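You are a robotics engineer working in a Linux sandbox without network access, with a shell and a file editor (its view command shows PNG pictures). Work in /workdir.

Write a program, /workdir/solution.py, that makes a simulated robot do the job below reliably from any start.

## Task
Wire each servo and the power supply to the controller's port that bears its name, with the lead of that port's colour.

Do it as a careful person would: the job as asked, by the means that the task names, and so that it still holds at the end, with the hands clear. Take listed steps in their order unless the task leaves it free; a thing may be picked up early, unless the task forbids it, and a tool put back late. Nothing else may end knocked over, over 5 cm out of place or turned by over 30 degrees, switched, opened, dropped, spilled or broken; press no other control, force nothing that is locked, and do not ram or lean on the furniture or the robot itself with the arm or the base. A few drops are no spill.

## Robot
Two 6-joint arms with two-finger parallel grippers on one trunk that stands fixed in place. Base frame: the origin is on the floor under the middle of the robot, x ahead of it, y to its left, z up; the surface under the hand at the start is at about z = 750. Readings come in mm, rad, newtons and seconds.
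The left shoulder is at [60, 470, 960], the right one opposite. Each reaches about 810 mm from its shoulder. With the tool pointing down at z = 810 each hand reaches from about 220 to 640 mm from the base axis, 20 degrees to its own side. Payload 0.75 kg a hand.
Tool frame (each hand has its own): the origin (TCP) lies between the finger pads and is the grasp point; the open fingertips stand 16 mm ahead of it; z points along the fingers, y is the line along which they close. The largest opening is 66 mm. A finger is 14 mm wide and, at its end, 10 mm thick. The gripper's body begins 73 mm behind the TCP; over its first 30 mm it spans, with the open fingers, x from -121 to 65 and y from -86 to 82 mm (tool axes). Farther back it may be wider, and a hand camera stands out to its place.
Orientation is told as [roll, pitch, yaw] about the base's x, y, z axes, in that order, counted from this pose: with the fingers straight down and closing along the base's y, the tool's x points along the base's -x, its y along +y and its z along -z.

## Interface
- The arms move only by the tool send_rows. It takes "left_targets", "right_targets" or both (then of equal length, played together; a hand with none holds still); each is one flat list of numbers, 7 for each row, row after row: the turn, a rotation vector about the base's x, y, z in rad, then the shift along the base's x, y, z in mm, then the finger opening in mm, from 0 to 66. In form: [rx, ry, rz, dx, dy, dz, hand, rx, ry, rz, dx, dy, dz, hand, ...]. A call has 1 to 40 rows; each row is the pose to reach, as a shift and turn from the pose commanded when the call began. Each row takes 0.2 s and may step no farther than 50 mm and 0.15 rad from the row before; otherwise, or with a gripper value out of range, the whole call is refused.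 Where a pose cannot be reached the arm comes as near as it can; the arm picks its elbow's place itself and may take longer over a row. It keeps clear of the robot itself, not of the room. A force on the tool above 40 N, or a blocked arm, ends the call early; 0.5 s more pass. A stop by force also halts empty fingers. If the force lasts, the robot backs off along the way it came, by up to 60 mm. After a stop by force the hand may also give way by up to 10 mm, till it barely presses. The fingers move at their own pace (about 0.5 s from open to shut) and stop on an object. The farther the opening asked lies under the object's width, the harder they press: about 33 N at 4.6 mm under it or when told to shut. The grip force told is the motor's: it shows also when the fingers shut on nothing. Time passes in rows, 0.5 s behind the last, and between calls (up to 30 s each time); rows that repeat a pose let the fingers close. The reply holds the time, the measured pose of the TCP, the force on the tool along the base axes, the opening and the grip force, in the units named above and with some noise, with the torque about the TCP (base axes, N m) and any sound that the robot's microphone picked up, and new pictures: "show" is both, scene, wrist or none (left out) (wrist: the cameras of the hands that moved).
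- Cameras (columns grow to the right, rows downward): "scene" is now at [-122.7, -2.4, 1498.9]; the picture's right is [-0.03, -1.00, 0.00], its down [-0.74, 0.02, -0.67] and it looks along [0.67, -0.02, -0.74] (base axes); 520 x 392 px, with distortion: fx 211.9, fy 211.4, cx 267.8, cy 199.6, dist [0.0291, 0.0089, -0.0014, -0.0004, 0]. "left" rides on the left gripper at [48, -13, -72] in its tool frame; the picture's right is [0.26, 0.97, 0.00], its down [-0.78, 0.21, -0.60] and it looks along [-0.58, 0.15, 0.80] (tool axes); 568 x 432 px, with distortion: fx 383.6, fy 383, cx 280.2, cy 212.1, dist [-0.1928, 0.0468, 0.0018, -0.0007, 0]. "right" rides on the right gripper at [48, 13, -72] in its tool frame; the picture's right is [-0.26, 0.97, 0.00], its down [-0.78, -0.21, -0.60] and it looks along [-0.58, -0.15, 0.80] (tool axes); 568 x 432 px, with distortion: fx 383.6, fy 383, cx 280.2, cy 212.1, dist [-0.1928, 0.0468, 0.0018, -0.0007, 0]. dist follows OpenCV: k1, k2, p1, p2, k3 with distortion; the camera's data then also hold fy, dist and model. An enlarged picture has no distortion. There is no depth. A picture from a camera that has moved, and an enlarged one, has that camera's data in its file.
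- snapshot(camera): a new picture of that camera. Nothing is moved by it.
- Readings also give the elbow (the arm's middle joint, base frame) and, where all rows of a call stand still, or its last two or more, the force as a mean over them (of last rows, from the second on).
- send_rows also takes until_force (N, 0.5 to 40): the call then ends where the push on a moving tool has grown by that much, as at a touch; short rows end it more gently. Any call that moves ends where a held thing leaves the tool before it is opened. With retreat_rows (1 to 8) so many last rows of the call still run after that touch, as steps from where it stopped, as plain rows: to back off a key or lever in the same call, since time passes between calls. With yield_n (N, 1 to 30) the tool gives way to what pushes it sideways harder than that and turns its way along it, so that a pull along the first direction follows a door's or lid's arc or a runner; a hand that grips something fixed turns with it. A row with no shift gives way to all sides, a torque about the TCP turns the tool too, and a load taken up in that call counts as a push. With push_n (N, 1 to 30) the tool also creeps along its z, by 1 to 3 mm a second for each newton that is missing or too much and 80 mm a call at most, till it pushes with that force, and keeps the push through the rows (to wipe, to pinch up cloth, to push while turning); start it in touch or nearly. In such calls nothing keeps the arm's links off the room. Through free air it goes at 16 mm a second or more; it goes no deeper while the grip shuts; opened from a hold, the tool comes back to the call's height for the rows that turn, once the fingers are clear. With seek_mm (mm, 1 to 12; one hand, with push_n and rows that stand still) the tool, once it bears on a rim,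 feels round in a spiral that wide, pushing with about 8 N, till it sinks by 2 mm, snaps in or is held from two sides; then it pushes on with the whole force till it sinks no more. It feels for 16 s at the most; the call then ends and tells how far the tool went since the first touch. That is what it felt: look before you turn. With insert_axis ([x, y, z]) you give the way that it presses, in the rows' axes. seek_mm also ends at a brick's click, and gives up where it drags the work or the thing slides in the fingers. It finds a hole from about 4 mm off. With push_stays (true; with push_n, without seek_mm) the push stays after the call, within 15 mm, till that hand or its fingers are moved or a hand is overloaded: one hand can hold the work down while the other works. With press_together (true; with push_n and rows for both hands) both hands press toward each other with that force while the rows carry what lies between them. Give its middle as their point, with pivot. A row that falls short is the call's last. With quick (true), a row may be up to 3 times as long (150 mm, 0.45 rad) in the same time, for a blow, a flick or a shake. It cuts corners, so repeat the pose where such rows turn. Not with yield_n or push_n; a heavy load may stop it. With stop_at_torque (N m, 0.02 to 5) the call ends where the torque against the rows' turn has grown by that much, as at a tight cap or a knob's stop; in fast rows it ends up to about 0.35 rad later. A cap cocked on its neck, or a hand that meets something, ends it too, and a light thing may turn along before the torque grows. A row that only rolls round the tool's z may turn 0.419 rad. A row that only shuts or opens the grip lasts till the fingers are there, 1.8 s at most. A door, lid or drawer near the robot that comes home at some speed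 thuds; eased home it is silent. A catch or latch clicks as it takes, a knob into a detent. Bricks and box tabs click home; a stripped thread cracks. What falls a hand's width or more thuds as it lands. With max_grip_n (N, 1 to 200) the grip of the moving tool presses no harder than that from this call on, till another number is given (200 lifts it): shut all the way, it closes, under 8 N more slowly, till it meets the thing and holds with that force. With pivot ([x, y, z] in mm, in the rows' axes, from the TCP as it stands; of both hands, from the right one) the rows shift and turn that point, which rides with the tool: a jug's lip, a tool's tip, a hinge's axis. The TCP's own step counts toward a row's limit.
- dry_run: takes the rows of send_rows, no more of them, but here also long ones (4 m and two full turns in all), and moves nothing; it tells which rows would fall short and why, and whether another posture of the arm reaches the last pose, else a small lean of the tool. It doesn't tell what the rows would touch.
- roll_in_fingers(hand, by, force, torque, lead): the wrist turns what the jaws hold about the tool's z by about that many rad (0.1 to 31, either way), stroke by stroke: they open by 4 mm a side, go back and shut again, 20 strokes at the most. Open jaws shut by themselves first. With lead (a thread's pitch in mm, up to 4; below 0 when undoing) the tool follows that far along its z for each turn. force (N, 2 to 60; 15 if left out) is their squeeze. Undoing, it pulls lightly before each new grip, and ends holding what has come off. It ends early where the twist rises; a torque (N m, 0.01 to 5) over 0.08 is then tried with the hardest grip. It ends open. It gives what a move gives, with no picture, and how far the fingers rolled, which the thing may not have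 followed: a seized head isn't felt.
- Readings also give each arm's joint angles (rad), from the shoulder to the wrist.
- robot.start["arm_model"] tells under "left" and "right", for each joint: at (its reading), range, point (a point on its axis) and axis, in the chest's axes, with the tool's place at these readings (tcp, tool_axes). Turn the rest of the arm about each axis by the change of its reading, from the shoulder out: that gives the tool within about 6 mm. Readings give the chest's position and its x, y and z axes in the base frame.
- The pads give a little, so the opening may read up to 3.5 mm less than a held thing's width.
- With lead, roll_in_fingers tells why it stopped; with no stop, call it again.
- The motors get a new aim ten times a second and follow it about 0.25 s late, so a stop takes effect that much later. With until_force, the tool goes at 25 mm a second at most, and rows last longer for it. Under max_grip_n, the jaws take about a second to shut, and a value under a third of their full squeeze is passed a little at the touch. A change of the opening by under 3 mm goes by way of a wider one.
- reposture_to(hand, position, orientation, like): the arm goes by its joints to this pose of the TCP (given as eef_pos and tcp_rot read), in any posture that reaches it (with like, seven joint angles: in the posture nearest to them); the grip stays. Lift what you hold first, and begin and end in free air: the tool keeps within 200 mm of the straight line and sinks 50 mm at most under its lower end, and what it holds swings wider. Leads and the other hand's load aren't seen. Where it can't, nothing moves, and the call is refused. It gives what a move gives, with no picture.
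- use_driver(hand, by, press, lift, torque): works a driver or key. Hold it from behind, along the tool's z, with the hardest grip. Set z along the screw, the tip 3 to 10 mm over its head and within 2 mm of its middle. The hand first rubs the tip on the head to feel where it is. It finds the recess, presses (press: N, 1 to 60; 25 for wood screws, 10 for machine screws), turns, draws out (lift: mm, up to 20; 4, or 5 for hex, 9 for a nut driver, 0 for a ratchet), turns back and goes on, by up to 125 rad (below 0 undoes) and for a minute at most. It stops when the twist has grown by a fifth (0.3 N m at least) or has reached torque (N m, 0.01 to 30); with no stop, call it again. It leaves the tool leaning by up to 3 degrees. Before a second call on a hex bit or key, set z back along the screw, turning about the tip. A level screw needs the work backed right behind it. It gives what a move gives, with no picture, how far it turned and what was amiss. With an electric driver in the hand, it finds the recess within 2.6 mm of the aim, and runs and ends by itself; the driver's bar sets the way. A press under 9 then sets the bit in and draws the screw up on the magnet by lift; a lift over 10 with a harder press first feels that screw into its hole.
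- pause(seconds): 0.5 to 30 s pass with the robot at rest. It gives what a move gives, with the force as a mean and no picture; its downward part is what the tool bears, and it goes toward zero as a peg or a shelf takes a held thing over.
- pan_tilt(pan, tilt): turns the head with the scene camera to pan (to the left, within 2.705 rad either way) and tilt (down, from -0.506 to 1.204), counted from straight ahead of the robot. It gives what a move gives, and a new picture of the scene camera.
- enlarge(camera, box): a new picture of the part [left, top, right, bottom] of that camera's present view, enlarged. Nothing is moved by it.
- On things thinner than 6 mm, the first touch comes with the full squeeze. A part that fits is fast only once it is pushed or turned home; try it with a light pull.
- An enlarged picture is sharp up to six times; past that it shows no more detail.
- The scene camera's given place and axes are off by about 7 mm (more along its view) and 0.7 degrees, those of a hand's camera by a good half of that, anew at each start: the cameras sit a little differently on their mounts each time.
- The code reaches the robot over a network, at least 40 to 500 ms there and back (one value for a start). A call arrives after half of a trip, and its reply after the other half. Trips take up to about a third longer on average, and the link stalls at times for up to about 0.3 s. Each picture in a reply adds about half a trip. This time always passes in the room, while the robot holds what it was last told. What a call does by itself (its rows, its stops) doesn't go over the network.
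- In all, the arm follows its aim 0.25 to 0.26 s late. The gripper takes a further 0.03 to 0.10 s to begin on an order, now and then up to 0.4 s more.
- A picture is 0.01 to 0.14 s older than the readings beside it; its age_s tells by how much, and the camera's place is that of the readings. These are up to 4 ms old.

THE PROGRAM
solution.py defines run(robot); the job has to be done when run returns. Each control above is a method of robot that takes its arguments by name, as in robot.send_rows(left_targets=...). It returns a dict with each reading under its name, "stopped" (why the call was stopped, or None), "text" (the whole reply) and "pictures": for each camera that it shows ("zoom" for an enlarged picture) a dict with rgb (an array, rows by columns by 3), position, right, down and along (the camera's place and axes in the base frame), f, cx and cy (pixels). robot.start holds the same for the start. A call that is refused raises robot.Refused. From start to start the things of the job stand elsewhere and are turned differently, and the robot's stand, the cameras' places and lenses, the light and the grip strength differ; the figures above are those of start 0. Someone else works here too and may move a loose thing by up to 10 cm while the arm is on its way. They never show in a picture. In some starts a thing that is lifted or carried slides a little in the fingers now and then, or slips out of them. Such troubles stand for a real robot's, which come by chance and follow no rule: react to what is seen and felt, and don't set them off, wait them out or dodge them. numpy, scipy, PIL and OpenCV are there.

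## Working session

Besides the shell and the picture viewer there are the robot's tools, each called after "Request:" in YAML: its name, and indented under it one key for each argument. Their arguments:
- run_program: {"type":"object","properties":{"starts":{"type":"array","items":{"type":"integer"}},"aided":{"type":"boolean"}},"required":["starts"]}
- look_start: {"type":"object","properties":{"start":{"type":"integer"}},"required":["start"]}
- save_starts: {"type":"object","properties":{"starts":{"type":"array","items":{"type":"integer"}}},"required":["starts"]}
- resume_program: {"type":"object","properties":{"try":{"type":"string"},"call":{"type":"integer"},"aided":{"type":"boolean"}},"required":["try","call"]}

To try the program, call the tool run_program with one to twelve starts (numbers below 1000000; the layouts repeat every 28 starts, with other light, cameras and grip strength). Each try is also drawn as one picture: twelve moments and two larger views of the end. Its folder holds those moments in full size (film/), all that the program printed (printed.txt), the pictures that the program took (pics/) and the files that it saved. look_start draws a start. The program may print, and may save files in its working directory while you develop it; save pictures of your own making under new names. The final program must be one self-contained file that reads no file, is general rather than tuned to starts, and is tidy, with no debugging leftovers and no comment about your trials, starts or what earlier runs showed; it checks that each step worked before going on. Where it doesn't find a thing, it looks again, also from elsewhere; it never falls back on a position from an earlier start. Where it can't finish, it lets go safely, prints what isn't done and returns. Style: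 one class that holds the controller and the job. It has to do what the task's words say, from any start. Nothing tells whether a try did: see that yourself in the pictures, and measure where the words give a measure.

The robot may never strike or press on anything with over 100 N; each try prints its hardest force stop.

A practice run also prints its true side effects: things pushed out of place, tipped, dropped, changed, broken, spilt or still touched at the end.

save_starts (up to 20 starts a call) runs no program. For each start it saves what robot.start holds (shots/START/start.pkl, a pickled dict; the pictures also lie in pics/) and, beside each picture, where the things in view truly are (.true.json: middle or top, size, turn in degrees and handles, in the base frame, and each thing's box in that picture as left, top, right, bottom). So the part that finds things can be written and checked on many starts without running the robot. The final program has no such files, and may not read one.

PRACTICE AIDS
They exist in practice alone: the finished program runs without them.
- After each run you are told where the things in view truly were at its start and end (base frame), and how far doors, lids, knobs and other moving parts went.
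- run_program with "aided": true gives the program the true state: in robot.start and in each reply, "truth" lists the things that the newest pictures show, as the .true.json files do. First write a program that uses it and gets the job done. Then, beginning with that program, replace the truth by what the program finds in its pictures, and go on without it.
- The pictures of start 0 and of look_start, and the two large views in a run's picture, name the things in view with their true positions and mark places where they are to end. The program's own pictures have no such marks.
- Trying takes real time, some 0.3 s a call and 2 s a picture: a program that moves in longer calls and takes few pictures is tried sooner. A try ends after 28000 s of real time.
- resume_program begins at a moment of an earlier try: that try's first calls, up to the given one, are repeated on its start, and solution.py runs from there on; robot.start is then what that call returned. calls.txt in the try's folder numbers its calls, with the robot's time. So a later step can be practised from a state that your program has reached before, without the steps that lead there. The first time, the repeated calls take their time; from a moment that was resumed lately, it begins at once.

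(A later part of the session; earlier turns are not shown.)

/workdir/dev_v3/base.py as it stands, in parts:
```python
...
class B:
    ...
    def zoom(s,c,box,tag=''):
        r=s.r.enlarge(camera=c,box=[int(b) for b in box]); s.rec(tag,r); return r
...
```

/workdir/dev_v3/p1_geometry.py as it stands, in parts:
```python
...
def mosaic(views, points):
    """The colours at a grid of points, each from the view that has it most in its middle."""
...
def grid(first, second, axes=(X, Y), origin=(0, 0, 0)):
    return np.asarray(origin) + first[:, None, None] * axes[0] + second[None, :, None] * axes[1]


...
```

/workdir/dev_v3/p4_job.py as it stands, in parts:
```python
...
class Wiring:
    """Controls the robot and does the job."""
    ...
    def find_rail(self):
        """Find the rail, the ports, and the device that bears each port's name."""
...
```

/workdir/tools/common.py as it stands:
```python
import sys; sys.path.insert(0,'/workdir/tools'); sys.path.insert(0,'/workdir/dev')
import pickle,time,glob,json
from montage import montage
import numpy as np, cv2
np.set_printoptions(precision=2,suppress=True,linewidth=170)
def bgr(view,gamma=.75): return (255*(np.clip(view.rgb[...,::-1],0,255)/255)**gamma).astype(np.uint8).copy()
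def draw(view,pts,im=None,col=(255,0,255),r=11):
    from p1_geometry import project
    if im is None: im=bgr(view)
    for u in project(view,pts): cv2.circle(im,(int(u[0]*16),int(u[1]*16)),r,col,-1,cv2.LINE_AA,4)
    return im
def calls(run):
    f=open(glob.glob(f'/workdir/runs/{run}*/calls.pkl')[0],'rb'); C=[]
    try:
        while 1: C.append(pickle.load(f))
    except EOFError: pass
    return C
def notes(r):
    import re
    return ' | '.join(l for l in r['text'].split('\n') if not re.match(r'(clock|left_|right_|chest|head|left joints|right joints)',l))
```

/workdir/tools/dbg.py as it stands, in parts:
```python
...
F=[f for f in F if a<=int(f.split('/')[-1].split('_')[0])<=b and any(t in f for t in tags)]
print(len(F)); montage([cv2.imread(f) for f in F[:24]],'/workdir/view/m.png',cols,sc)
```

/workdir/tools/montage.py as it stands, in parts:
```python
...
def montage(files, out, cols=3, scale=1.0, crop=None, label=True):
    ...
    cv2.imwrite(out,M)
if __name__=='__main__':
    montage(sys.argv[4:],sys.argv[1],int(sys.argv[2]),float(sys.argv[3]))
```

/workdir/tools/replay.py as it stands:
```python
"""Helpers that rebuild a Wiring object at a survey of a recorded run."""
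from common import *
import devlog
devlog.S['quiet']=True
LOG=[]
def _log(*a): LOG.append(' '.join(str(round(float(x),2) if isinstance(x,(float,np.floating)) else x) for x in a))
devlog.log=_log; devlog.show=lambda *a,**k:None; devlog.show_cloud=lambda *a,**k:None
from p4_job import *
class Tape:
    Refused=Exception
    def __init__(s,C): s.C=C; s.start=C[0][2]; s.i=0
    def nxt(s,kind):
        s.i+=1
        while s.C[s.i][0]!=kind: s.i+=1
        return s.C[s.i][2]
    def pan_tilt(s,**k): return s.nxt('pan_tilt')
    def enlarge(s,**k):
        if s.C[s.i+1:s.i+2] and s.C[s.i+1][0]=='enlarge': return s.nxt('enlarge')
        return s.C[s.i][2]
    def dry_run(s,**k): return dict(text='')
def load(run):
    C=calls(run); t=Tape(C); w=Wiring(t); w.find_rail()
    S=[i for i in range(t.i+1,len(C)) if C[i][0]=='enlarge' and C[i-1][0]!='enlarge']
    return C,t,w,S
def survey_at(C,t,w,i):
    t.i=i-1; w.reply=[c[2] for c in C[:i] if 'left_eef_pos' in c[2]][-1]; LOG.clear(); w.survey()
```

Request:
run_program:
  starts: [5602,5604,5606,5607,5611,5613,5615,5616,5618,5619,5620,5623]

```text
start 5602: the program ran to its end; ended at 14 s after 11 calls; force stops 0; side effects: none; picture: runs/019_start5602/film.png
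truly, at the start (base frame, mm): green lead middle [323.0, 41.0, 753.0]; green plug middle [337.0, 275.0, 756.0], turned -4.0 degrees; green plug middle [301.0, -192.0, 756.0], turned 178.0 degrees; red lead middle [378.0, 174.0, 753.0]; red plug middle [376.0, 408.0, 756.0], turned 1.0 degrees; red plug middle [381.0, -61.0, 756.0], turned -179.0 degrees; yellow lead middle [299.0, 107.0, 753.0]; yellow plug middle [312.0, 341.0, 756.0], turned -4.0 degrees; yellow plug middle [318.0, -125.0, 757.0], turned -170.0 degrees; blue lead middle [249.0, 30.0, 753.0]; blue plug middle [258.0, 264.0, 756.0], turned -2.0 degrees; blue plug middle [241.0, -205.0, 756.0], turned 178.0 degrees; small canvas panel middle [633.0, -188.0, 755.0], turned -92.0 degrees; small canvas panel middle [635.0, -185.0, 752.0], turned -88.0 degrees; fat round brush middle [620.0, 35.0, 754.0], turned -1.0 degrees; liner brush middle [615.0, 100.0, 753.0], turned 3.0 degrees
truly, at the end (base frame, mm): green lead middle [323.0, 41.0, 753.0]; green plug middle [337.0, 275.0, 756.0], turned -4.0 degrees; green plug middle [301.0, -192.0, 756.0], turned 178.0 degrees; red lead middle [378.0, 174.0, 753.0]; red plug middle [376.0, 408.0, 756.0], turned 1.0 degrees; red plug middle [381.0, -61.0, 756.0], turned -179.0 degrees; yellow lead middle [299.0, 107.0, 753.0]; yellow plug middle [312.0, 341.0, 756.0], turned -4.0 degrees; yellow plug middle [318.0, -125.0, 757.0], turned -170.0 degrees; blue lead middle [249.0, 30.0, 753.0]; blue plug middle [258.0, 264.0, 756.0], turned -2.0 degrees; blue plug middle [241.0, -205.0, 756.0], turned 178.0 degrees

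start 5604: the program ran to its end; ended at 15 s after 11 calls; force stops 0; side effects: none; picture: runs/019_start5604/film.png
truly, at the start (base frame, mm): green lead middle [354.0, -80.0, 753.0]; green plug middle [336.0, 154.0, 756.0], turned 5.0 degrees; green plug middle [373.0, -314.0, 756.0], turned -175.0 degrees; red lead middle [372.0, 36.0, 753.0]; red plug middle [360.0, 270.0, 756.0], turned 3.0 degrees; red plug middle [383.0, -199.0, 756.0], turned -177.0 degrees; yellow lead middle [304.0, 80.0, 753.0]; yellow plug middle [298.0, 314.0, 756.0], turned 2.0 degrees; yellow plug middle [311.0, -155.0, 756.0], turned -178.0 degrees; blue lead middle [274.0, -132.0, 753.0]; blue plug middle [283.0, 102.0, 756.0], turned -2.0 degrees; blue plug middle [265.0, -367.0, 756.0], turned 178.0 degrees; flat brush middle [620.0, 65.0, 754.0], turned -2.0 degrees; liner brush middle [615.0, 0.0, 753.0], turned 3.0 degrees
truly, at the end (base frame, mm): green lead middle [354.0, -80.0, 753.0]; green plug middle [336.0, 154.0, 756.0], turned 5.0 degrees; green plug middle [373.0, -314.0, 756.0], turned -175.0 degrees; red lead middle [372.0, 36.0, 753.0]; red plug middle [360.0, 270.0, 756.0], turned 3.0 degrees; red plug middle [383.0, -199.0, 756.0], turned -177.0 degrees; yellow lead middle [304.0, 80.0, 753.0]; yellow plug middle [298.0, 314.0, 756.0], turned 2.0 degrees; yellow plug middle [311.0, -155.0, 756.0], turned -178.0 degrees; blue lead middle [274.0, -132.0, 753.0]; blue plug middle [283.0, 102.0, 756.0], turned -2.0 degrees; blue plug middle [265.0, -367.0, 756.0], turned 178.0 degrees

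start 5606: the program ran to its end; ended at 13 s after 11 calls; force stops 0; side effects: none; picture: runs/019_start5606/film.png
truly, at the start (base frame, mm): green lead middle [387.0, -1.0, 754.0]; green plug middle [409.0, 232.0, 757.0], turned -9.0 degrees; green plug middle [383.0, -235.0, 756.0], turned 179.0 degrees; red lead middle [395.0, 99.0, 754.0]; red plug middle [388.0, 334.0, 756.0], turned 4.0 degrees; red plug middle [413.0, -134.0, 756.0], turned -175.0 degrees; yellow lead middle [336.0, 155.0, 753.0]; yellow plug middle [331.0, 390.0, 756.0], turned 1.0 degrees; yellow plug middle [341.0, -79.0, 756.0], turned -179.0 degrees; blue lead middle [315.0, 1.0, 753.0]; blue plug middle [297.0, 235.0, 756.0], turned 5.0 degrees; blue plug middle [334.0, -232.0, 756.0], turned -175.0 degrees; flat brush middle [670.0, 165.0, 754.0], turned -2.0 degrees; liner brush middle [665.0, 100.0, 753.0], turned 3.0 degrees; fat round brush middle [670.0, 35.0, 754.0], turned -1.0 degrees; small canvas panel middle [683.0, -188.0, 755.0], turned -92.0 degrees
truly, at the end (base frame, mm): green lead middle [387.0, -1.0, 754.0]; green plug middle [409.0, 232.0, 757.0], turned -9.0 degrees; green plug middle [383.0, -235.0, 756.0], turned 179.0 degrees; red lead middle [395.0, 99.0, 754.0]; red plug middle [388.0, 334.0, 756.0], turned 4.0 degrees; red plug middle [413.0, -134.0, 756.0], turned -175.0 degrees; yellow lead middle [336.0, 155.0, 753.0]; yellow plug middle [331.0, 390.0, 756.0], turned 1.0 degrees; yellow plug middle [341.0, -79.0, 756.0], turned -179.0 degrees; blue lead middle [315.0, 1.0, 753.0]; blue plug middle [297.0, 235.0, 756.0], turned 5.0 degrees; blue plug middle [334.0, -232.0, 756.0], turned -175.0 degrees

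start 5607: the program ran to its end; ended at 13 s after 11 calls; force stops 0; side effects: none; picture: runs/019_start5607/film.png
truly, at the start (base frame, mm): green lead middle [418.0, 86.0, 753.0]; green plug middle [434.0, 319.0, 756.0], turned -4.0 degrees; green plug middle [401.0, -148.0, 756.0], turned 176.0 degrees; red lead middle [487.0, 207.0, 753.0]; red plug middle [489.0, 442.0, 756.0], turned 0.0 degrees; red plug middle [486.0, -27.0, 756.0], turned 180.0 degrees; yellow lead middle [383.0, 163.0, 754.0]; yellow plug middle [349.0, 394.0, 756.0], turned 8.0 degrees; yellow plug middle [430.0, -67.0, 757.0], turned -165.0 degrees; blue lead middle [351.0, 60.0, 753.0]; blue plug middle [331.0, 292.0, 756.0], turned 10.0 degrees; blue plug middle [350.0, -175.0, 756.0], turned 179.0 degrees
truly, at the end (base frame, mm): green lead middle [418.0, 86.0, 753.0]; green plug middle [434.0, 319.0, 756.0], turned -4.0 degrees; green plug middle [401.0, -148.0, 756.0], turned 176.0 degrees; red lead middle [487.0, 207.0, 753.0]; red plug middle [489.0, 442.0, 756.0], turned 0.0 degrees; red plug middle [486.0, -27.0, 756.0], turned 180.0 degrees; yellow lead middle [383.0, 163.0, 754.0]; yellow plug middle [349.0, 394.0, 756.0], turned 8.0 degrees; yellow plug middle [430.0, -67.0, 757.0], turned -165.0 degrees; blue lead middle [351.0, 60.0, 753.0]; blue plug middle [331.0, 292.0, 756.0], turned 10.0 degrees; blue plug middle [350.0, -175.0, 756.0], turned 179.0 degrees

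start 5611: the program ran to its end; ended at 15 s after 11 calls; force stops 0; side effects: none; picture: runs/019_start5611/film.png
truly, at the start (base frame, mm): green lead middle [395.0, 95.0, 753.0]; green plug middle [388.0, 329.0, 756.0], turned 2.0 degrees; green plug middle [402.0, -140.0, 756.0], turned -178.0 degrees; red lead middle [412.0, 193.0, 753.0]; red plug middle [413.0, 427.0, 756.0], turned -1.0 degrees; red plug middle [422.0, -42.0, 756.0], turned -176.0 degrees; yellow lead middle [323.0, 170.0, 753.0]; yellow plug middle [312.0, 404.0, 756.0], turned 0.0 degrees; yellow plug middle [333.0, -65.0, 756.0], turned -179.0 degrees; blue lead middle [343.0, 56.0, 753.0]; blue plug middle [345.0, 290.0, 756.0], turned -6.0 degrees; blue plug middle [353.0, -179.0, 756.0], turned -179.0 degrees; small canvas panel middle [683.0, -138.0, 755.0], turned -92.0 degrees
truly, at the end (base frame, mm): green lead middle [395.0, 95.0, 753.0]; green plug middle [388.0, 329.0, 756.0], turned 2.0 degrees; green plug middle [402.0, -140.0, 756.0], turned -178.0 degrees; red lead middle [412.0, 193.0, 753.0]; red plug middle [413.0, 427.0, 756.0], turned -1.0 degrees; red plug middle [422.0, -42.0, 756.0], turned -176.0 degrees; yellow lead middle [323.0, 170.0, 753.0]; yellow plug middle [312.0, 404.0, 756.0], turned 0.0 degrees; yellow plug middle [333.0, -65.0, 756.0], turned -179.0 degrees; blue lead middle [343.0, 56.0, 753.0]; blue plug middle [345.0, 290.0, 756.0], turned -6.0 degrees; blue plug middle [353.0, -179.0, 756.0], turned -179.0 degrees

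start 5613: the program ran to its end; ended at 16 s after 11 calls; force stops 0; side effects: none; picture: runs/019_start5613/film.png
truly, at the start (base frame, mm): green lead middle [391.0, -92.0, 753.0]; green plug middle [386.0, 142.0, 756.0], turned 1.0 degrees; green plug middle [397.0, -327.0, 756.0], turned -179.0 degrees; red lead middle [418.0, 99.0, 753.0]; red plug middle [428.0, 334.0, 756.0], turned -2.0 degrees; red plug middle [408.0, -135.0, 756.0], turned 178.0 degrees; yellow lead middle [331.0, 56.0, 753.0]; yellow plug middle [317.0, 290.0, 756.0], turned 4.0 degrees; yellow plug middle [343.0, -178.0, 756.0], turned -177.0 degrees; blue lead middle [305.0, -61.0, 753.0]; blue plug middle [314.0, 174.0, 756.0], turned -1.0 degrees; blue plug middle [295.0, -295.0, 756.0], turned 178.0 degrees; fat round brush middle [670.0, -15.0, 754.0], turned -1.0 degrees; small canvas panel middle [683.0, -238.0, 755.0], turned -92.0 degrees; small canvas panel middle [685.0, -235.0, 752.0], turned -88.0 degrees
truly, at the end (base frame, mm): green lead middle [391.0, -92.0, 753.0]; green plug middle [386.0, 142.0, 756.0], turned 1.0 degrees; green plug middle [397.0, -327.0, 756.0], turned -179.0 degrees; red lead middle [418.0, 99.0, 753.0]; red plug middle [428.0, 334.0, 756.0], turned -2.0 degrees; red plug middle [408.0, -135.0, 756.0], turned 178.0 degrees; yellow lead middle [331.0, 56.0, 753.0]; yellow plug middle [317.0, 290.0, 756.0], turned 4.0 degrees; yellow plug middle [343.0, -178.0, 756.0], turned -177.0 degrees; blue lead middle [305.0, -61.0, 753.0]; blue plug middle [314.0, 174.0, 756.0], turned -1.0 degrees; blue plug middle [295.0, -295.0, 756.0], turned 178.0 degrees

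start 5615: the program ran to its end; ended at 15 s after 11 calls; force stops 0; side effects: none; picture: runs/019_start5615/film.png
truly, at the start (base frame, mm): green lead middle [438.0, -57.0, 754.0]; green plug middle [423.0, 175.0, 756.0], turned 6.0 degrees; green plug middle [473.0, -285.0, 756.0], turned -164.0 degrees; red lead middle [445.0, 61.0, 754.0]; red plug middle [443.0, 295.0, 756.0], turned 5.0 degrees; red plug middle [420.0, -171.0, 757.0], turned 168.0 degrees; yellow lead middle [391.0, 124.0, 753.0]; yellow plug middle [391.0, 359.0, 756.0], turned 0.0 degrees; yellow plug middle [391.0, -110.0, 756.0], turned 180.0 degrees; blue lead middle [363.0, -61.0, 753.0]; blue plug middle [377.0, 173.0, 756.0], turned -4.0 degrees; blue plug middle [349.0, -295.0, 756.0], turned 176.0 degrees
truly, at the end (base frame, mm): green lead middle [438.0, -57.0, 754.0]; green plug middle [423.0, 175.0, 756.0], turned 6.0 degrees; green plug middle [473.0, -285.0, 756.0], turned -164.0 degrees; red lead middle [445.0, 61.0, 754.0]; red plug middle [443.0, 295.0, 756.0], turned 5.0 degrees; red plug middle [420.0, -171.0, 757.0], turned 168.0 degrees; yellow lead middle [391.0, 124.0, 753.0]; yellow plug middle [391.0, 359.0, 756.0], turned 0.0 degrees; yellow plug middle [391.0, -110.0, 756.0], turned 180.0 degrees; blue lead middle [363.0, -61.0, 753.0]; blue plug middle [377.0, 173.0, 756.0], turned -4.0 degrees; blue plug middle [349.0, -295.0, 756.0], turned 176.0 degrees

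start 5616: the program ran to its end; ended at 15 s after 11 calls; force stops 0; side effects: none; picture: runs/019_start5616/film.png
truly, at the start (base frame, mm): green lead middle [359.0, 19.0, 753.0]; green plug middle [355.0, 254.0, 756.0], turned 1.0 degrees; green plug middle [363.0, -215.0, 756.0], turned -179.0 degrees; red lead middle [391.0, 203.0, 753.0]; red plug middle [390.0, 438.0, 756.0], turned 0.0 degrees; red plug middle [393.0, -31.0, 756.0], turned -180.0 degrees; yellow lead middle [279.0, 221.0, 753.0]; yellow plug middle [260.0, 455.0, 756.0], turned 5.0 degrees; yellow plug middle [298.0, -13.0, 756.0], turned -175.0 degrees; blue lead middle [260.0, 81.0, 753.0]; blue plug middle [239.0, 314.0, 756.0], turned 5.0 degrees; blue plug middle [280.0, -153.0, 756.0], turned -175.0 degrees; fat round brush middle [620.0, 85.0, 754.0], turned -1.0 degrees; small canvas panel middle [633.0, -138.0, 755.0], turned -92.0 degrees; small canvas panel middle [635.0, -135.0, 752.0], turned -88.0 degrees; liner brush middle [615.0, 150.0, 753.0], turned 3.0 degrees
truly, at the end (base frame, mm): green lead middle [359.0, 19.0, 753.0]; green plug middle [355.0, 254.0, 756.0], turned 1.0 degrees; green plug middle [363.0, -215.0, 756.0], turned -179.0 degrees; red lead middle [391.0, 203.0, 753.0]; red plug middle [390.0, 438.0, 756.0], turned 0.0 degrees; red plug middle [393.0, -31.0, 756.0], turned -180.0 degrees; yellow lead middle [279.0, 221.0, 753.0]; yellow plug middle [260.0, 455.0, 756.0], turned 5.0 degrees; yellow plug middle [298.0, -13.0, 756.0], turned -175.0 degrees; blue lead middle [260.0, 81.0, 753.0]; blue plug middle [239.0, 314.0, 756.0], turned 5.0 degrees; blue plug middle [280.0, -153.0, 756.0], turned -175.0 degrees

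start 5618: the program ran to its end; ended at 13 s after 11 calls; force stops 0; side effects: none; picture: runs/019_start5618/film.png
truly, at the start (base frame, mm): green lead middle [335.0, 17.0, 753.0]; green plug middle [327.0, 251.0, 756.0], turned 2.0 degrees; green plug middle [344.0, -218.0, 756.0], turned -178.0 degrees; red lead middle [379.0, 159.0, 753.0]; red plug middle [367.0, 393.0, 756.0], turned 3.0 degrees; red plug middle [392.0, -76.0, 756.0], turned -177.0 degrees; yellow lead middle [299.0, 197.0, 753.0]; yellow plug middle [324.0, 430.0, 756.0], turned -6.0 degrees; yellow plug middle [275.0, -36.0, 756.0], turned 175.0 degrees; blue lead middle [270.0, 21.0, 753.0]; blue plug middle [274.0, 255.0, 756.0], turned -1.0 degrees; blue plug middle [268.0, -214.0, 756.0], turned 179.0 degrees; small canvas panel middle [633.0, -188.0, 755.0], turned -92.0 degrees; small canvas panel middle [635.0, -185.0, 752.0], turned -88.0 degrees; fat round brush middle [620.0, 35.0, 754.0], turned -1.0 degrees; liner brush middle [615.0, 100.0, 753.0], turned 3.0 degrees
truly, at the end (base frame, mm): green lead middle [335.0, 17.0, 753.0]; green plug middle [327.0, 251.0, 756.0], turned 2.0 degrees; green plug middle [344.0, -218.0, 756.0], turned -178.0 degrees; red lead middle [379.0, 159.0, 753.0]; red plug middle [367.0, 393.0, 756.0], turned 3.0 degrees; red plug middle [392.0, -76.0, 756.0], turned -177.0 degrees; yellow lead middle [299.0, 197.0, 753.0]; yellow plug middle [324.0, 430.0, 756.0], turned -6.0 degrees; yellow plug middle [275.0, -36.0, 756.0], turned 175.0 degrees; blue lead middle [270.0, 21.0, 753.0]; blue plug middle [274.0, 255.0, 756.0], turned -1.0 degrees; blue plug middle [268.0, -214.0, 756.0], turned 179.0 degrees

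start 5619: the program ran to its end; ended at 15 s after 11 calls; force stops 0; side effects: none; picture: runs/019_start5619/film.png
truly, at the start (base frame, mm): green lead middle [370.0, -16.0, 753.0]; green plug middle [387.0, 216.0, 756.0], turned 0.0 degrees; green plug middle [353.0, -248.0, 756.0], turned 178.0 degrees; red lead middle [411.0, 87.0, 753.0]; red plug middle [393.0, 321.0, 756.0], turned 4.0 degrees; red plug middle [429.0, -147.0, 756.0], turned -176.0 degrees; yellow lead middle [342.0, 69.0, 754.0]; yellow plug middle [319.0, 301.0, 756.0], turned 11.0 degrees; yellow plug middle [371.0, -162.0, 757.0], turned -164.0 degrees; blue lead middle [365.0, -46.0, 754.0]; blue plug middle [284.0, 173.0, 756.0], turned 26.0 degrees; blue plug middle [413.0, -274.0, 756.0], turned -177.0 degrees; fat round brush middle [670.0, -15.0, 754.0], turned -1.0 degrees; small canvas panel middle [683.0, -238.0, 755.0], turned -92.0 degrees; small canvas panel middle [685.0, -235.0, 752.0], turned -88.0 degrees
truly, at the end (base frame, mm): green lead middle [370.0, -16.0, 753.0]; green plug middle [387.0, 216.0, 756.0], turned 0.0 degrees; green plug middle [353.0, -248.0, 756.0], turned 178.0 degrees; red lead middle [411.0, 87.0, 753.0]; red plug middle [393.0, 321.0, 756.0], turned 4.0 degrees; red plug middle [429.0, -147.0, 756.0], turned -176.0 degrees; yellow lead middle [342.0, 69.0, 754.0]; yellow plug middle [319.0, 301.0, 756.0], turned 11.0 degrees; yellow plug middle [371.0, -162.0, 757.0], turned -164.0 degrees; blue lead middle [365.0, -46.0, 754.0]; blue plug middle [284.0, 173.0, 756.0], turned 26.0 degrees; blue plug middle [413.0, -274.0, 756.0], turned -177.0 degrees

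start 5620: the program ran to its end; ended at 18 s after 11 calls; force stops 0; side effects: none; picture: runs/019_start5620/film.png
truly, at the start (base frame, mm): green lead middle [382.0, 15.0, 753.0]; green plug middle [405.0, 248.0, 756.0], turned -6.0 degrees; green plug middle [360.0, -218.0, 756.0], turned 174.0 degrees; red lead middle [423.0, 169.0, 753.0]; red plug middle [423.0, 403.0, 756.0], turned 0.0 degrees; red plug middle [422.0, -66.0, 756.0], turned 180.0 degrees; yellow lead middle [341.0, 182.0, 753.0]; yellow plug middle [343.0, 417.0, 756.0], turned 0.0 degrees; yellow plug middle [340.0, -52.0, 756.0], turned 180.0 degrees; blue lead middle [317.0, 7.0, 753.0]; blue plug middle [315.0, 242.0, 756.0], turned 0.0 degrees; blue plug middle [318.0, -227.0, 756.0], turned -180.0 degrees; small canvas panel middle [683.0, -138.0, 755.0], turned -92.0 degrees; small canvas panel middle [685.0, -135.0, 752.0], turned -88.0 degrees; fat round brush middle [670.0, 85.0, 754.0], turned -1.0 degrees; liner brush middle [665.0, 150.0, 753.0], turned 3.0 degrees
truly, at the end (base frame, mm): green lead middle [382.0, 15.0, 753.0]; green plug middle [405.0, 248.0, 756.0], turned -6.0 degrees; green plug middle [360.0, -218.0, 756.0], turned 174.0 degrees; red lead middle [423.0, 169.0, 753.0]; red plug middle [423.0, 403.0, 756.0], turned 0.0 degrees; red plug middle [422.0, -66.0, 756.0], turned 180.0 degrees; yellow lead middle [341.0, 182.0, 753.0]; yellow plug middle [343.0, 417.0, 756.0], turned 0.0 degrees; yellow plug middle [340.0, -52.0, 756.0], turned 180.0 degrees; blue lead middle [317.0, 7.0, 753.0]; blue plug middle [315.0, 242.0, 756.0], turned 0.0 degrees; blue plug middle [318.0, -227.0, 756.0], turned -180.0 degrees

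start 5623: the program ran to its end; ended at 15 s after 11 calls; force stops 0; side effects: none; picture: runs/019_start5623/film.png
truly, at the start (base frame, mm): green lead middle [449.0, 55.0, 753.0]; green plug middle [402.0, 284.0, 757.0], turned 16.0 degrees; green plug middle [479.0, -177.0, 756.0], turned -173.0 degrees; red lead middle [475.0, 190.0, 753.0]; red plug middle [467.0, 425.0, 756.0], turned 2.0 degrees; red plug middle [483.0, -45.0, 756.0], turned -178.0 degrees; yellow lead middle [358.0, 154.0, 753.0]; yellow plug middle [375.0, 387.0, 756.0], turned -4.0 degrees; yellow plug middle [340.0, -80.0, 756.0], turned 176.0 degrees; blue lead middle [411.0, 132.0, 753.0]; blue plug middle [429.0, 366.0, 756.0], turned -7.0 degrees; blue plug middle [397.0, -102.0, 756.0], turned 177.0 degrees
truly, at the end (base frame, mm): green lead middle [449.0, 55.0, 753.0]; green plug middle [402.0, 284.0, 757.0], turned 16.0 degrees; green plug middle [479.0, -177.0, 756.0], turned -173.0 degrees; red lead middle [475.0, 190.0, 753.0]; red plug middle [467.0, 425.0, 756.0], turned 2.0 degrees; red plug middle [483.0, -45.0, 756.0], turned -178.0 degrees; yellow lead middle [358.0, 154.0, 753.0]; yellow plug middle [375.0, 387.0, 756.0], turned -4.0 degrees; yellow plug middle [340.0, -80.0, 756.0], turned 176.0 degrees; blue lead middle [411.0, 132.0, 753.0]; blue plug middle [429.0, 366.0, 756.0], turned -7.0 degrees; blue plug middle [397.0, -102.0, 756.0], turned 177.0 degrees
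```

Request:
run_program:
  starts: [5624,5625,5626,5627]

```text
start 5624: the program ran to its end; ended at 17 s after 11 calls; force stops 0; side effects: none; picture: runs/020_start5624/film.png
truly, at the start (base frame, mm): green lead middle [411.0, -16.0, 753.0]; green plug middle [418.0, 218.0, 756.0], turned -2.0 degrees; green plug middle [404.0, -251.0, 756.0], turned 178.0 degrees; red lead middle [480.0, -14.0, 753.0]; red plug middle [477.0, 221.0, 756.0], turned 1.0 degrees; red plug middle [482.0, -248.0, 756.0], turned -179.0 degrees; yellow lead middle [381.0, 110.0, 753.0]; yellow plug middle [383.0, 345.0, 756.0], turned -1.0 degrees; yellow plug middle [378.0, -124.0, 756.0], turned 179.0 degrees; blue lead middle [353.0, -13.0, 753.0]; blue plug middle [346.0, 222.0, 756.0], turned 2.0 degrees; blue plug middle [359.0, -247.0, 756.0], turned -178.0 degrees
truly, at the end (base frame, mm): green lead middle [411.0, -16.0, 753.0]; green plug middle [418.0, 218.0, 756.0], turned -2.0 degrees; green plug middle [404.0, -251.0, 756.0], turned 178.0 degrees; red lead middle [480.0, -14.0, 753.0]; red plug middle [477.0, 221.0, 756.0], turned 1.0 degrees; red plug middle [482.0, -248.0, 756.0], turned -179.0 degrees; yellow lead middle [381.0, 110.0, 753.0]; yellow plug middle [383.0, 345.0, 756.0], turned -1.0 degrees; yellow plug middle [378.0, -124.0, 756.0], turned 179.0 degrees; blue lead middle [353.0, -13.0, 753.0]; blue plug middle [346.0, 222.0, 756.0], turned 2.0 degrees; blue plug middle [359.0, -247.0, 756.0], turned -178.0 degrees

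start 5625: the program ran to its end; ended at 13 s after 11 calls; force stops 0; side effects: none; picture: runs/020_start5625/film.png
truly, at the start (base frame, mm): green lead middle [328.0, 3.0, 753.0]; green plug middle [378.0, 231.0, 757.0], turned -22.0 degrees; green plug middle [306.0, -230.0, 756.0], turned 175.0 degrees; red lead middle [354.0, 105.0, 753.0]; red plug middle [337.0, 339.0, 756.0], turned 1.0 degrees; red plug middle [372.0, -129.0, 756.0], turned -176.0 degrees; yellow lead middle [303.0, 196.0, 753.0]; yellow plug middle [332.0, 429.0, 756.0], turned -7.0 degrees; yellow plug middle [273.0, -36.0, 756.0], turned 173.0 degrees; blue lead middle [248.0, 20.0, 753.0]; blue plug middle [249.0, 255.0, 756.0], turned 0.0 degrees; blue plug middle [247.0, -214.0, 756.0], turned 180.0 degrees; fat round brush middle [620.0, 35.0, 754.0], turned -1.0 degrees; small canvas panel middle [633.0, -188.0, 755.0], turned -92.0 degrees; small canvas panel middle [635.0, -185.0, 752.0], turned -88.0 degrees; liner brush middle [615.0, 100.0, 753.0], turned 3.0 degrees
truly, at the end (base frame, mm): green lead middle [328.0, 3.0, 753.0]; green plug middle [378.0, 231.0, 757.0], turned -22.0 degrees; green plug middle [306.0, -230.0, 756.0], turned 175.0 degrees; red lead middle [354.0, 105.0, 753.0]; red plug middle [337.0, 339.0, 756.0], turned 1.0 degrees; red plug middle [372.0, -129.0, 756.0], turned -176.0 degrees; yellow lead middle [303.0, 196.0, 753.0]; yellow plug middle [332.0, 429.0, 756.0], turned -7.0 degrees; yellow plug middle [273.0, -36.0, 756.0], turned 173.0 degrees; blue lead middle [248.0, 20.0, 753.0]; blue plug middle [249.0, 255.0, 756.0], turned 0.0 degrees; blue plug middle [247.0, -214.0, 756.0], turned 180.0 degrees

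start 5626: the program ran to its end; ended at 18 s after 11 calls; force stops 0; side effects: none; picture: runs/020_start5626/film.png
truly, at the start (base frame, mm): green lead middle [421.0, 100.0, 753.0]; green plug middle [420.0, 334.0, 756.0], turned 0.0 degrees; green plug middle [423.0, -135.0, 756.0], turned -180.0 degrees; red lead middle [462.0, 198.0, 753.0]; red plug middle [460.0, 433.0, 756.0], turned 1.0 degrees; red plug middle [464.0, -37.0, 756.0], turned -179.0 degrees; yellow lead middle [371.0, 202.0, 753.0]; yellow plug middle [341.0, 433.0, 756.0], turned -1.0 degrees; yellow plug middle [402.0, -29.0, 756.0], turned 175.0 degrees; blue lead middle [361.0, 92.0, 754.0]; blue plug middle [372.0, 327.0, 756.0], turned -1.0 degrees; blue plug middle [361.0, -141.0, 756.0], turned 178.0 degrees
truly, at the end (base frame, mm): green lead middle [421.0, 100.0, 753.0]; green plug middle [420.0, 334.0, 756.0], turned 0.0 degrees; green plug middle [423.0, -135.0, 756.0], turned -180.0 degrees; red lead middle [462.0, 198.0, 753.0]; red plug middle [460.0, 433.0, 756.0], turned 1.0 degrees; red plug middle [464.0, -37.0, 756.0], turned -179.0 degrees; yellow lead middle [371.0, 202.0, 753.0]; yellow plug middle [341.0, 433.0, 756.0], turned -1.0 degrees; yellow plug middle [402.0, -29.0, 756.0], turned 175.0 degrees; blue lead middle [361.0, 92.0, 754.0]; blue plug middle [372.0, 327.0, 756.0], turned -1.0 degrees; blue plug middle [361.0, -141.0, 756.0], turned 178.0 degrees

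start 5627: the program ran to its end; ended at 16 s after 11 calls; force stops 0; side effects: none; picture: runs/020_start5627/film.png
truly, at the start (base frame, mm): green lead middle [400.0, -80.0, 753.0]; green plug middle [380.0, 154.0, 756.0], turned 5.0 degrees; green plug middle [421.0, -314.0, 756.0], turned -175.0 degrees; red lead middle [410.0, 37.0, 753.0]; red plug middle [388.0, 271.0, 756.0], turned 5.0 degrees; red plug middle [432.0, -197.0, 756.0], turned -175.0 degrees; yellow lead middle [337.0, 108.0, 753.0]; yellow plug middle [333.0, 343.0, 756.0], turned 1.0 degrees; yellow plug middle [340.0, -126.0, 756.0], turned -179.0 degrees; blue lead middle [313.0, -68.0, 753.0]; blue plug middle [296.0, 166.0, 756.0], turned 4.0 degrees; blue plug middle [331.0, -302.0, 756.0], turned -176.0 degrees
truly, at the end (base frame, mm): green lead middle [400.0, -80.0, 753.0]; green plug middle [380.0, 154.0, 756.0], turned 5.0 degrees; green plug middle [421.0, -314.0, 756.0], turned -175.0 degrees; red lead middle [410.0, 37.0, 753.0]; red plug middle [388.0, 271.0, 756.0], turned 5.0 degrees; red plug middle [432.0, -197.0, 756.0], turned -175.0 degrees; yellow lead middle [337.0, 108.0, 753.0]; yellow plug middle [333.0, 343.0, 756.0], turned 1.0 degrees; yellow plug middle [340.0, -126.0, 756.0], turned -179.0 degrees; blue lead middle [313.0, -68.0, 753.0]; blue plug middle [296.0, 166.0, 756.0], turned 4.0 degrees; blue plug middle [331.0, -302.0, 756.0], turned -176.0 degrees
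```

```bash
cd /workdir/tools; cat > lay.py <<'E'
"""First-survey views of all 28 layouts."""
from replay import *
def first_views():
    f='/workdir/view/first28'
    os.makedirs(f,exist_ok=True)
    out={}
    for d in sorted(glob.glob('/workdir/runs/019_*')+glob.glob('/workdir/runs/020_*')):
        L=int(d.split('start')[1])%28; D=pickle.load(open(d+'/views.pkl','rb'))
        out[L]=Record(views=[Record(**{**v,'rgb':v['rgb'].astype(np.float32)}) for v in D['views']],sockets=[Record(**s) for s in D['sockets']],rail=D['rail'])
    for d in sorted(glob.glob('/workdir/runs/018_*')):
        L=int(d.split('start')[1])%28; p=f'{f}/{L}.pkl'
        if not os.path.exists(p):
            try:
                C=[]; fh=open(d+'/calls.pkl','rb')
                for _ in range(75): C.append(pickle.load(fh))
            except Exception as e: print(d,e); continue
            t=Tape(C); w=Wiring(t); w.find_rail()
            i=[i for i in range(t.i+1,len(C)) if C[i][0]=='enlarge' and C[i-1][0]!='enlarge'][0]; t.i=i-1
            views=[w.zoom((-250, y - 170, 0), (15, y + 170, 55)) for y in range(-250, 600, 270)]
            pickle.dump(Record(views=views,sockets=w.sockets,rail=w.rail),open(p,'wb'))
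        out[L]=pickle.load(open(p,'rb'))
    return dict(sorted(out.items()))
if __name__=='__main__':
    V=first_views(); print(list(V))
    ims=[]
    for L,r in V.items():
        m=mosaic(r.views,grid(np.arange(30,-225,-1.),np.arange(420,-390,-1.),origin=3*Z))
        im=(255*(m[...,::-1]/255)**.9).astype(np.uint8).copy(); cv2.putText(im,f'L{L} {r.rail[0,3]:.0f},{r.rail[1,3]:.0f}',(5,245),0,.6,(255,0,255),2); ims.append(im)
    montage(ims[:14],'/workdir/view/m.png',2,1); montage(ims[14:],'/workdir/view/m2.png',2,1)
E
python3 lay.py
```

```text
Traceback (most recent call last):
  File "/workdir/tools/lay.py", line 24, in <module>
    V=first_views(); print(list(V))
  File "/workdir/tools/lay.py", line 5, in first_views
    os.makedirs(f,exist_ok=True)
    ^^
NameError: name 'os' is not defined. Did you forget to import 'os'?
```

View /workdir/view/m.png

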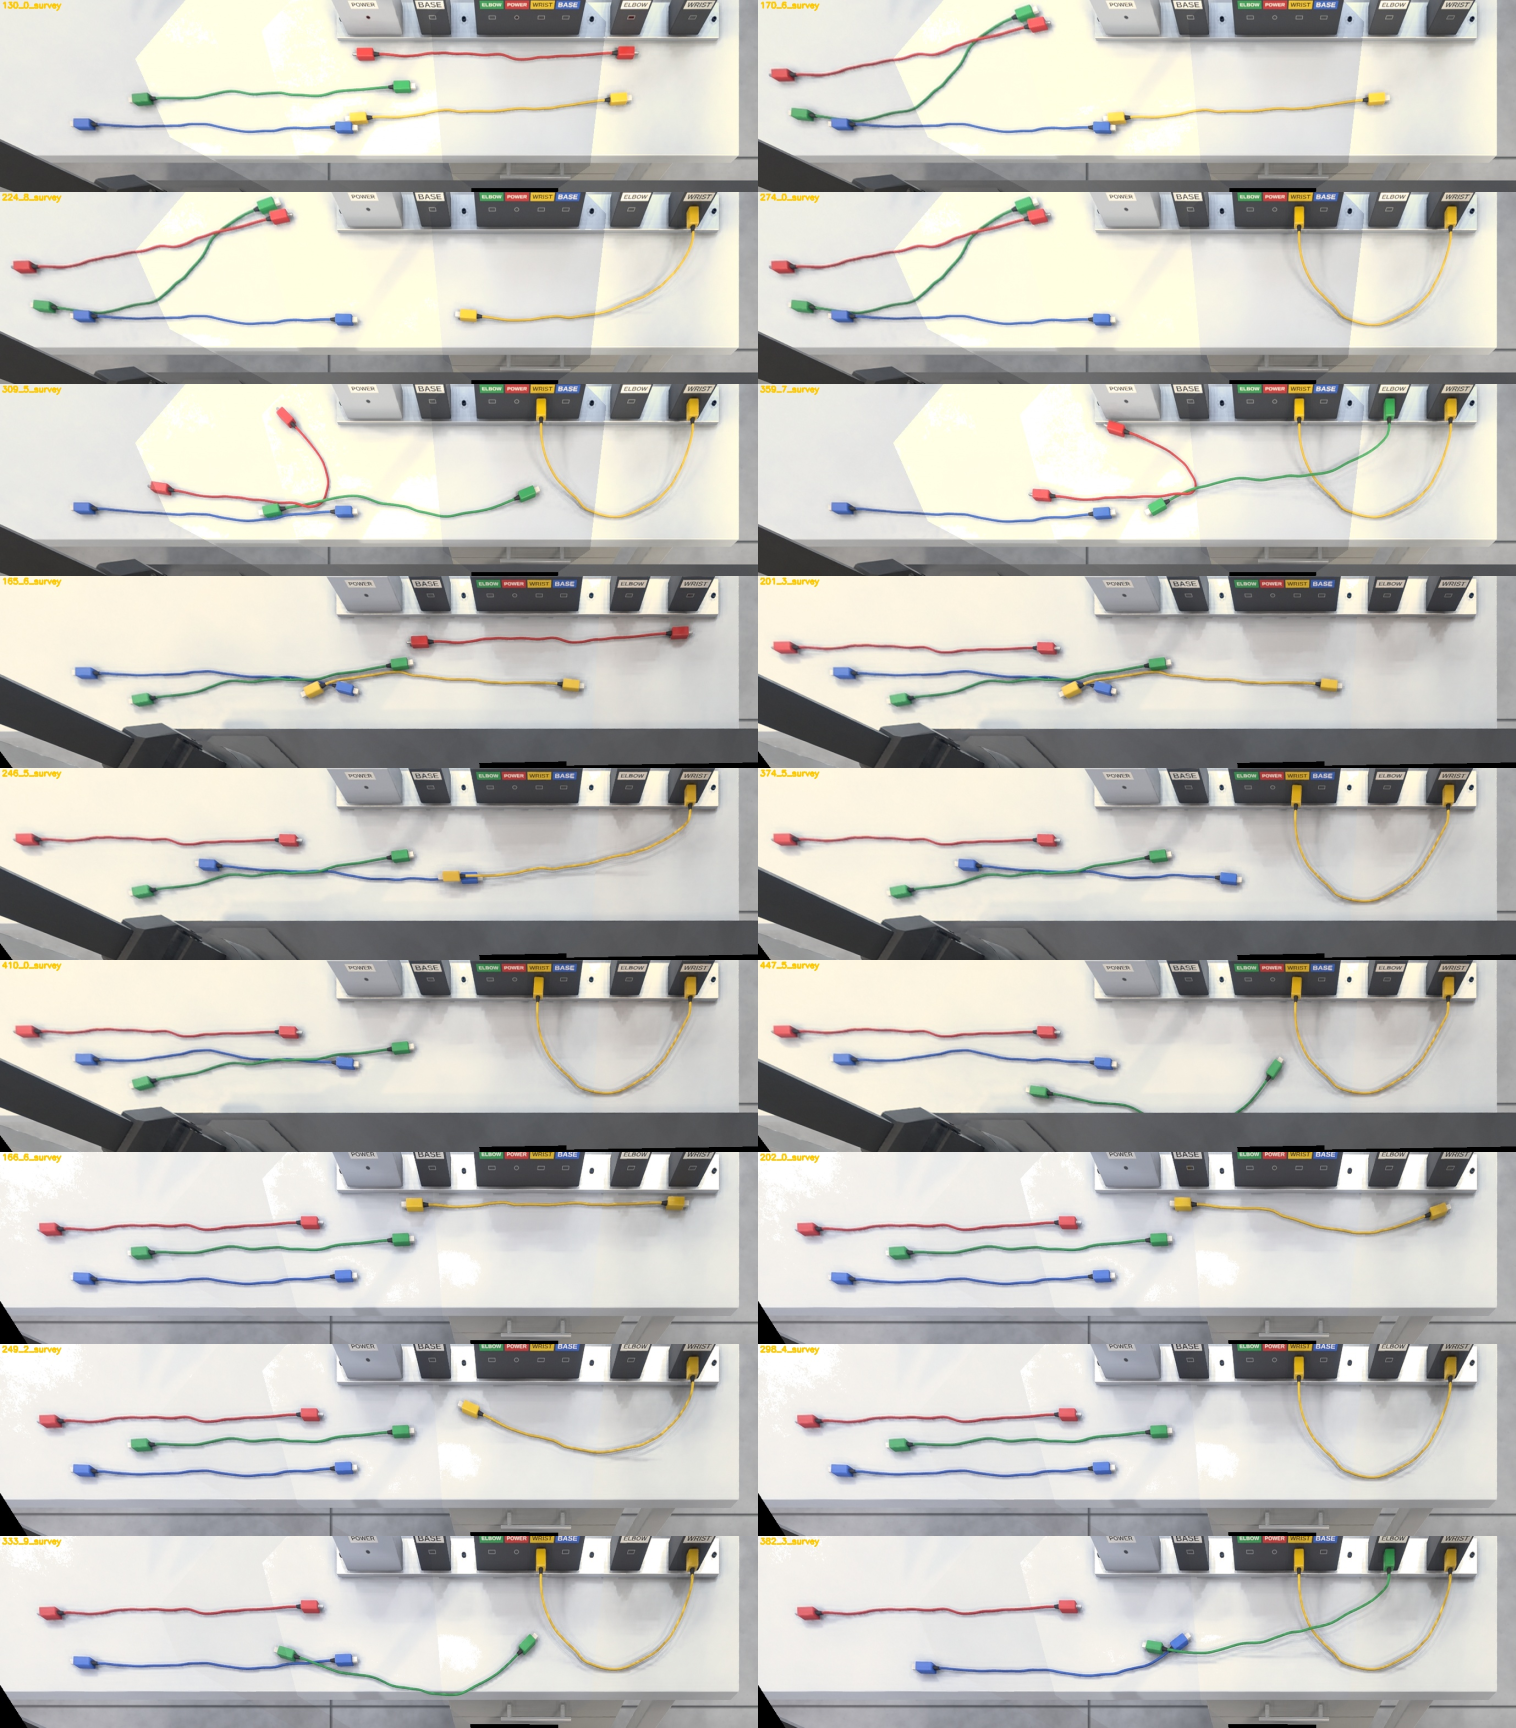

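View /workdir/view/m2.png

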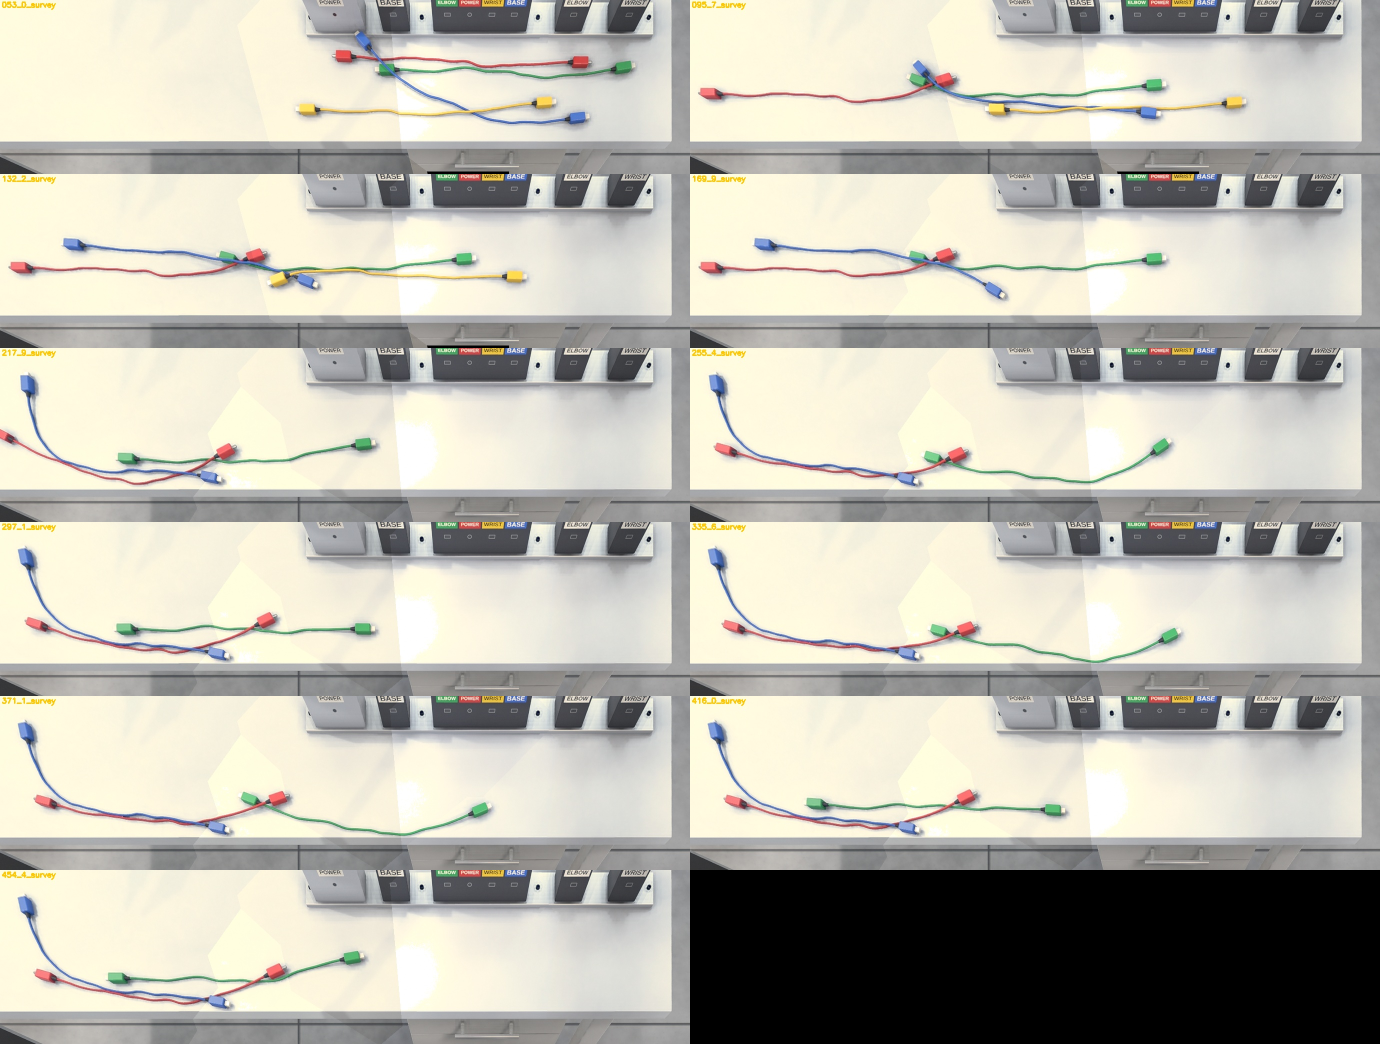

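```bash
cd /workdir/tools; sed -i 's/^from replay import \*/from replay import *\nimport os/' lay.py; python3 lay.py && ls -la ../view/m.png ../view/m2.png
```

```text
[0, 1, 2, 3, 4, 5, 6, 7, 8, 9, 10, 11, 12, 13, 14, 15, 16, 17, 18, 19, 20, 21, 22, 23, 24, 25, 26, 27]
-rw-r--r-- 1 agent agent 3374960 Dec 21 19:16 ../view/m.png
-rw-r--r-- 1 agent agent 3429926 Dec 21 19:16 ../view/m2.png
```

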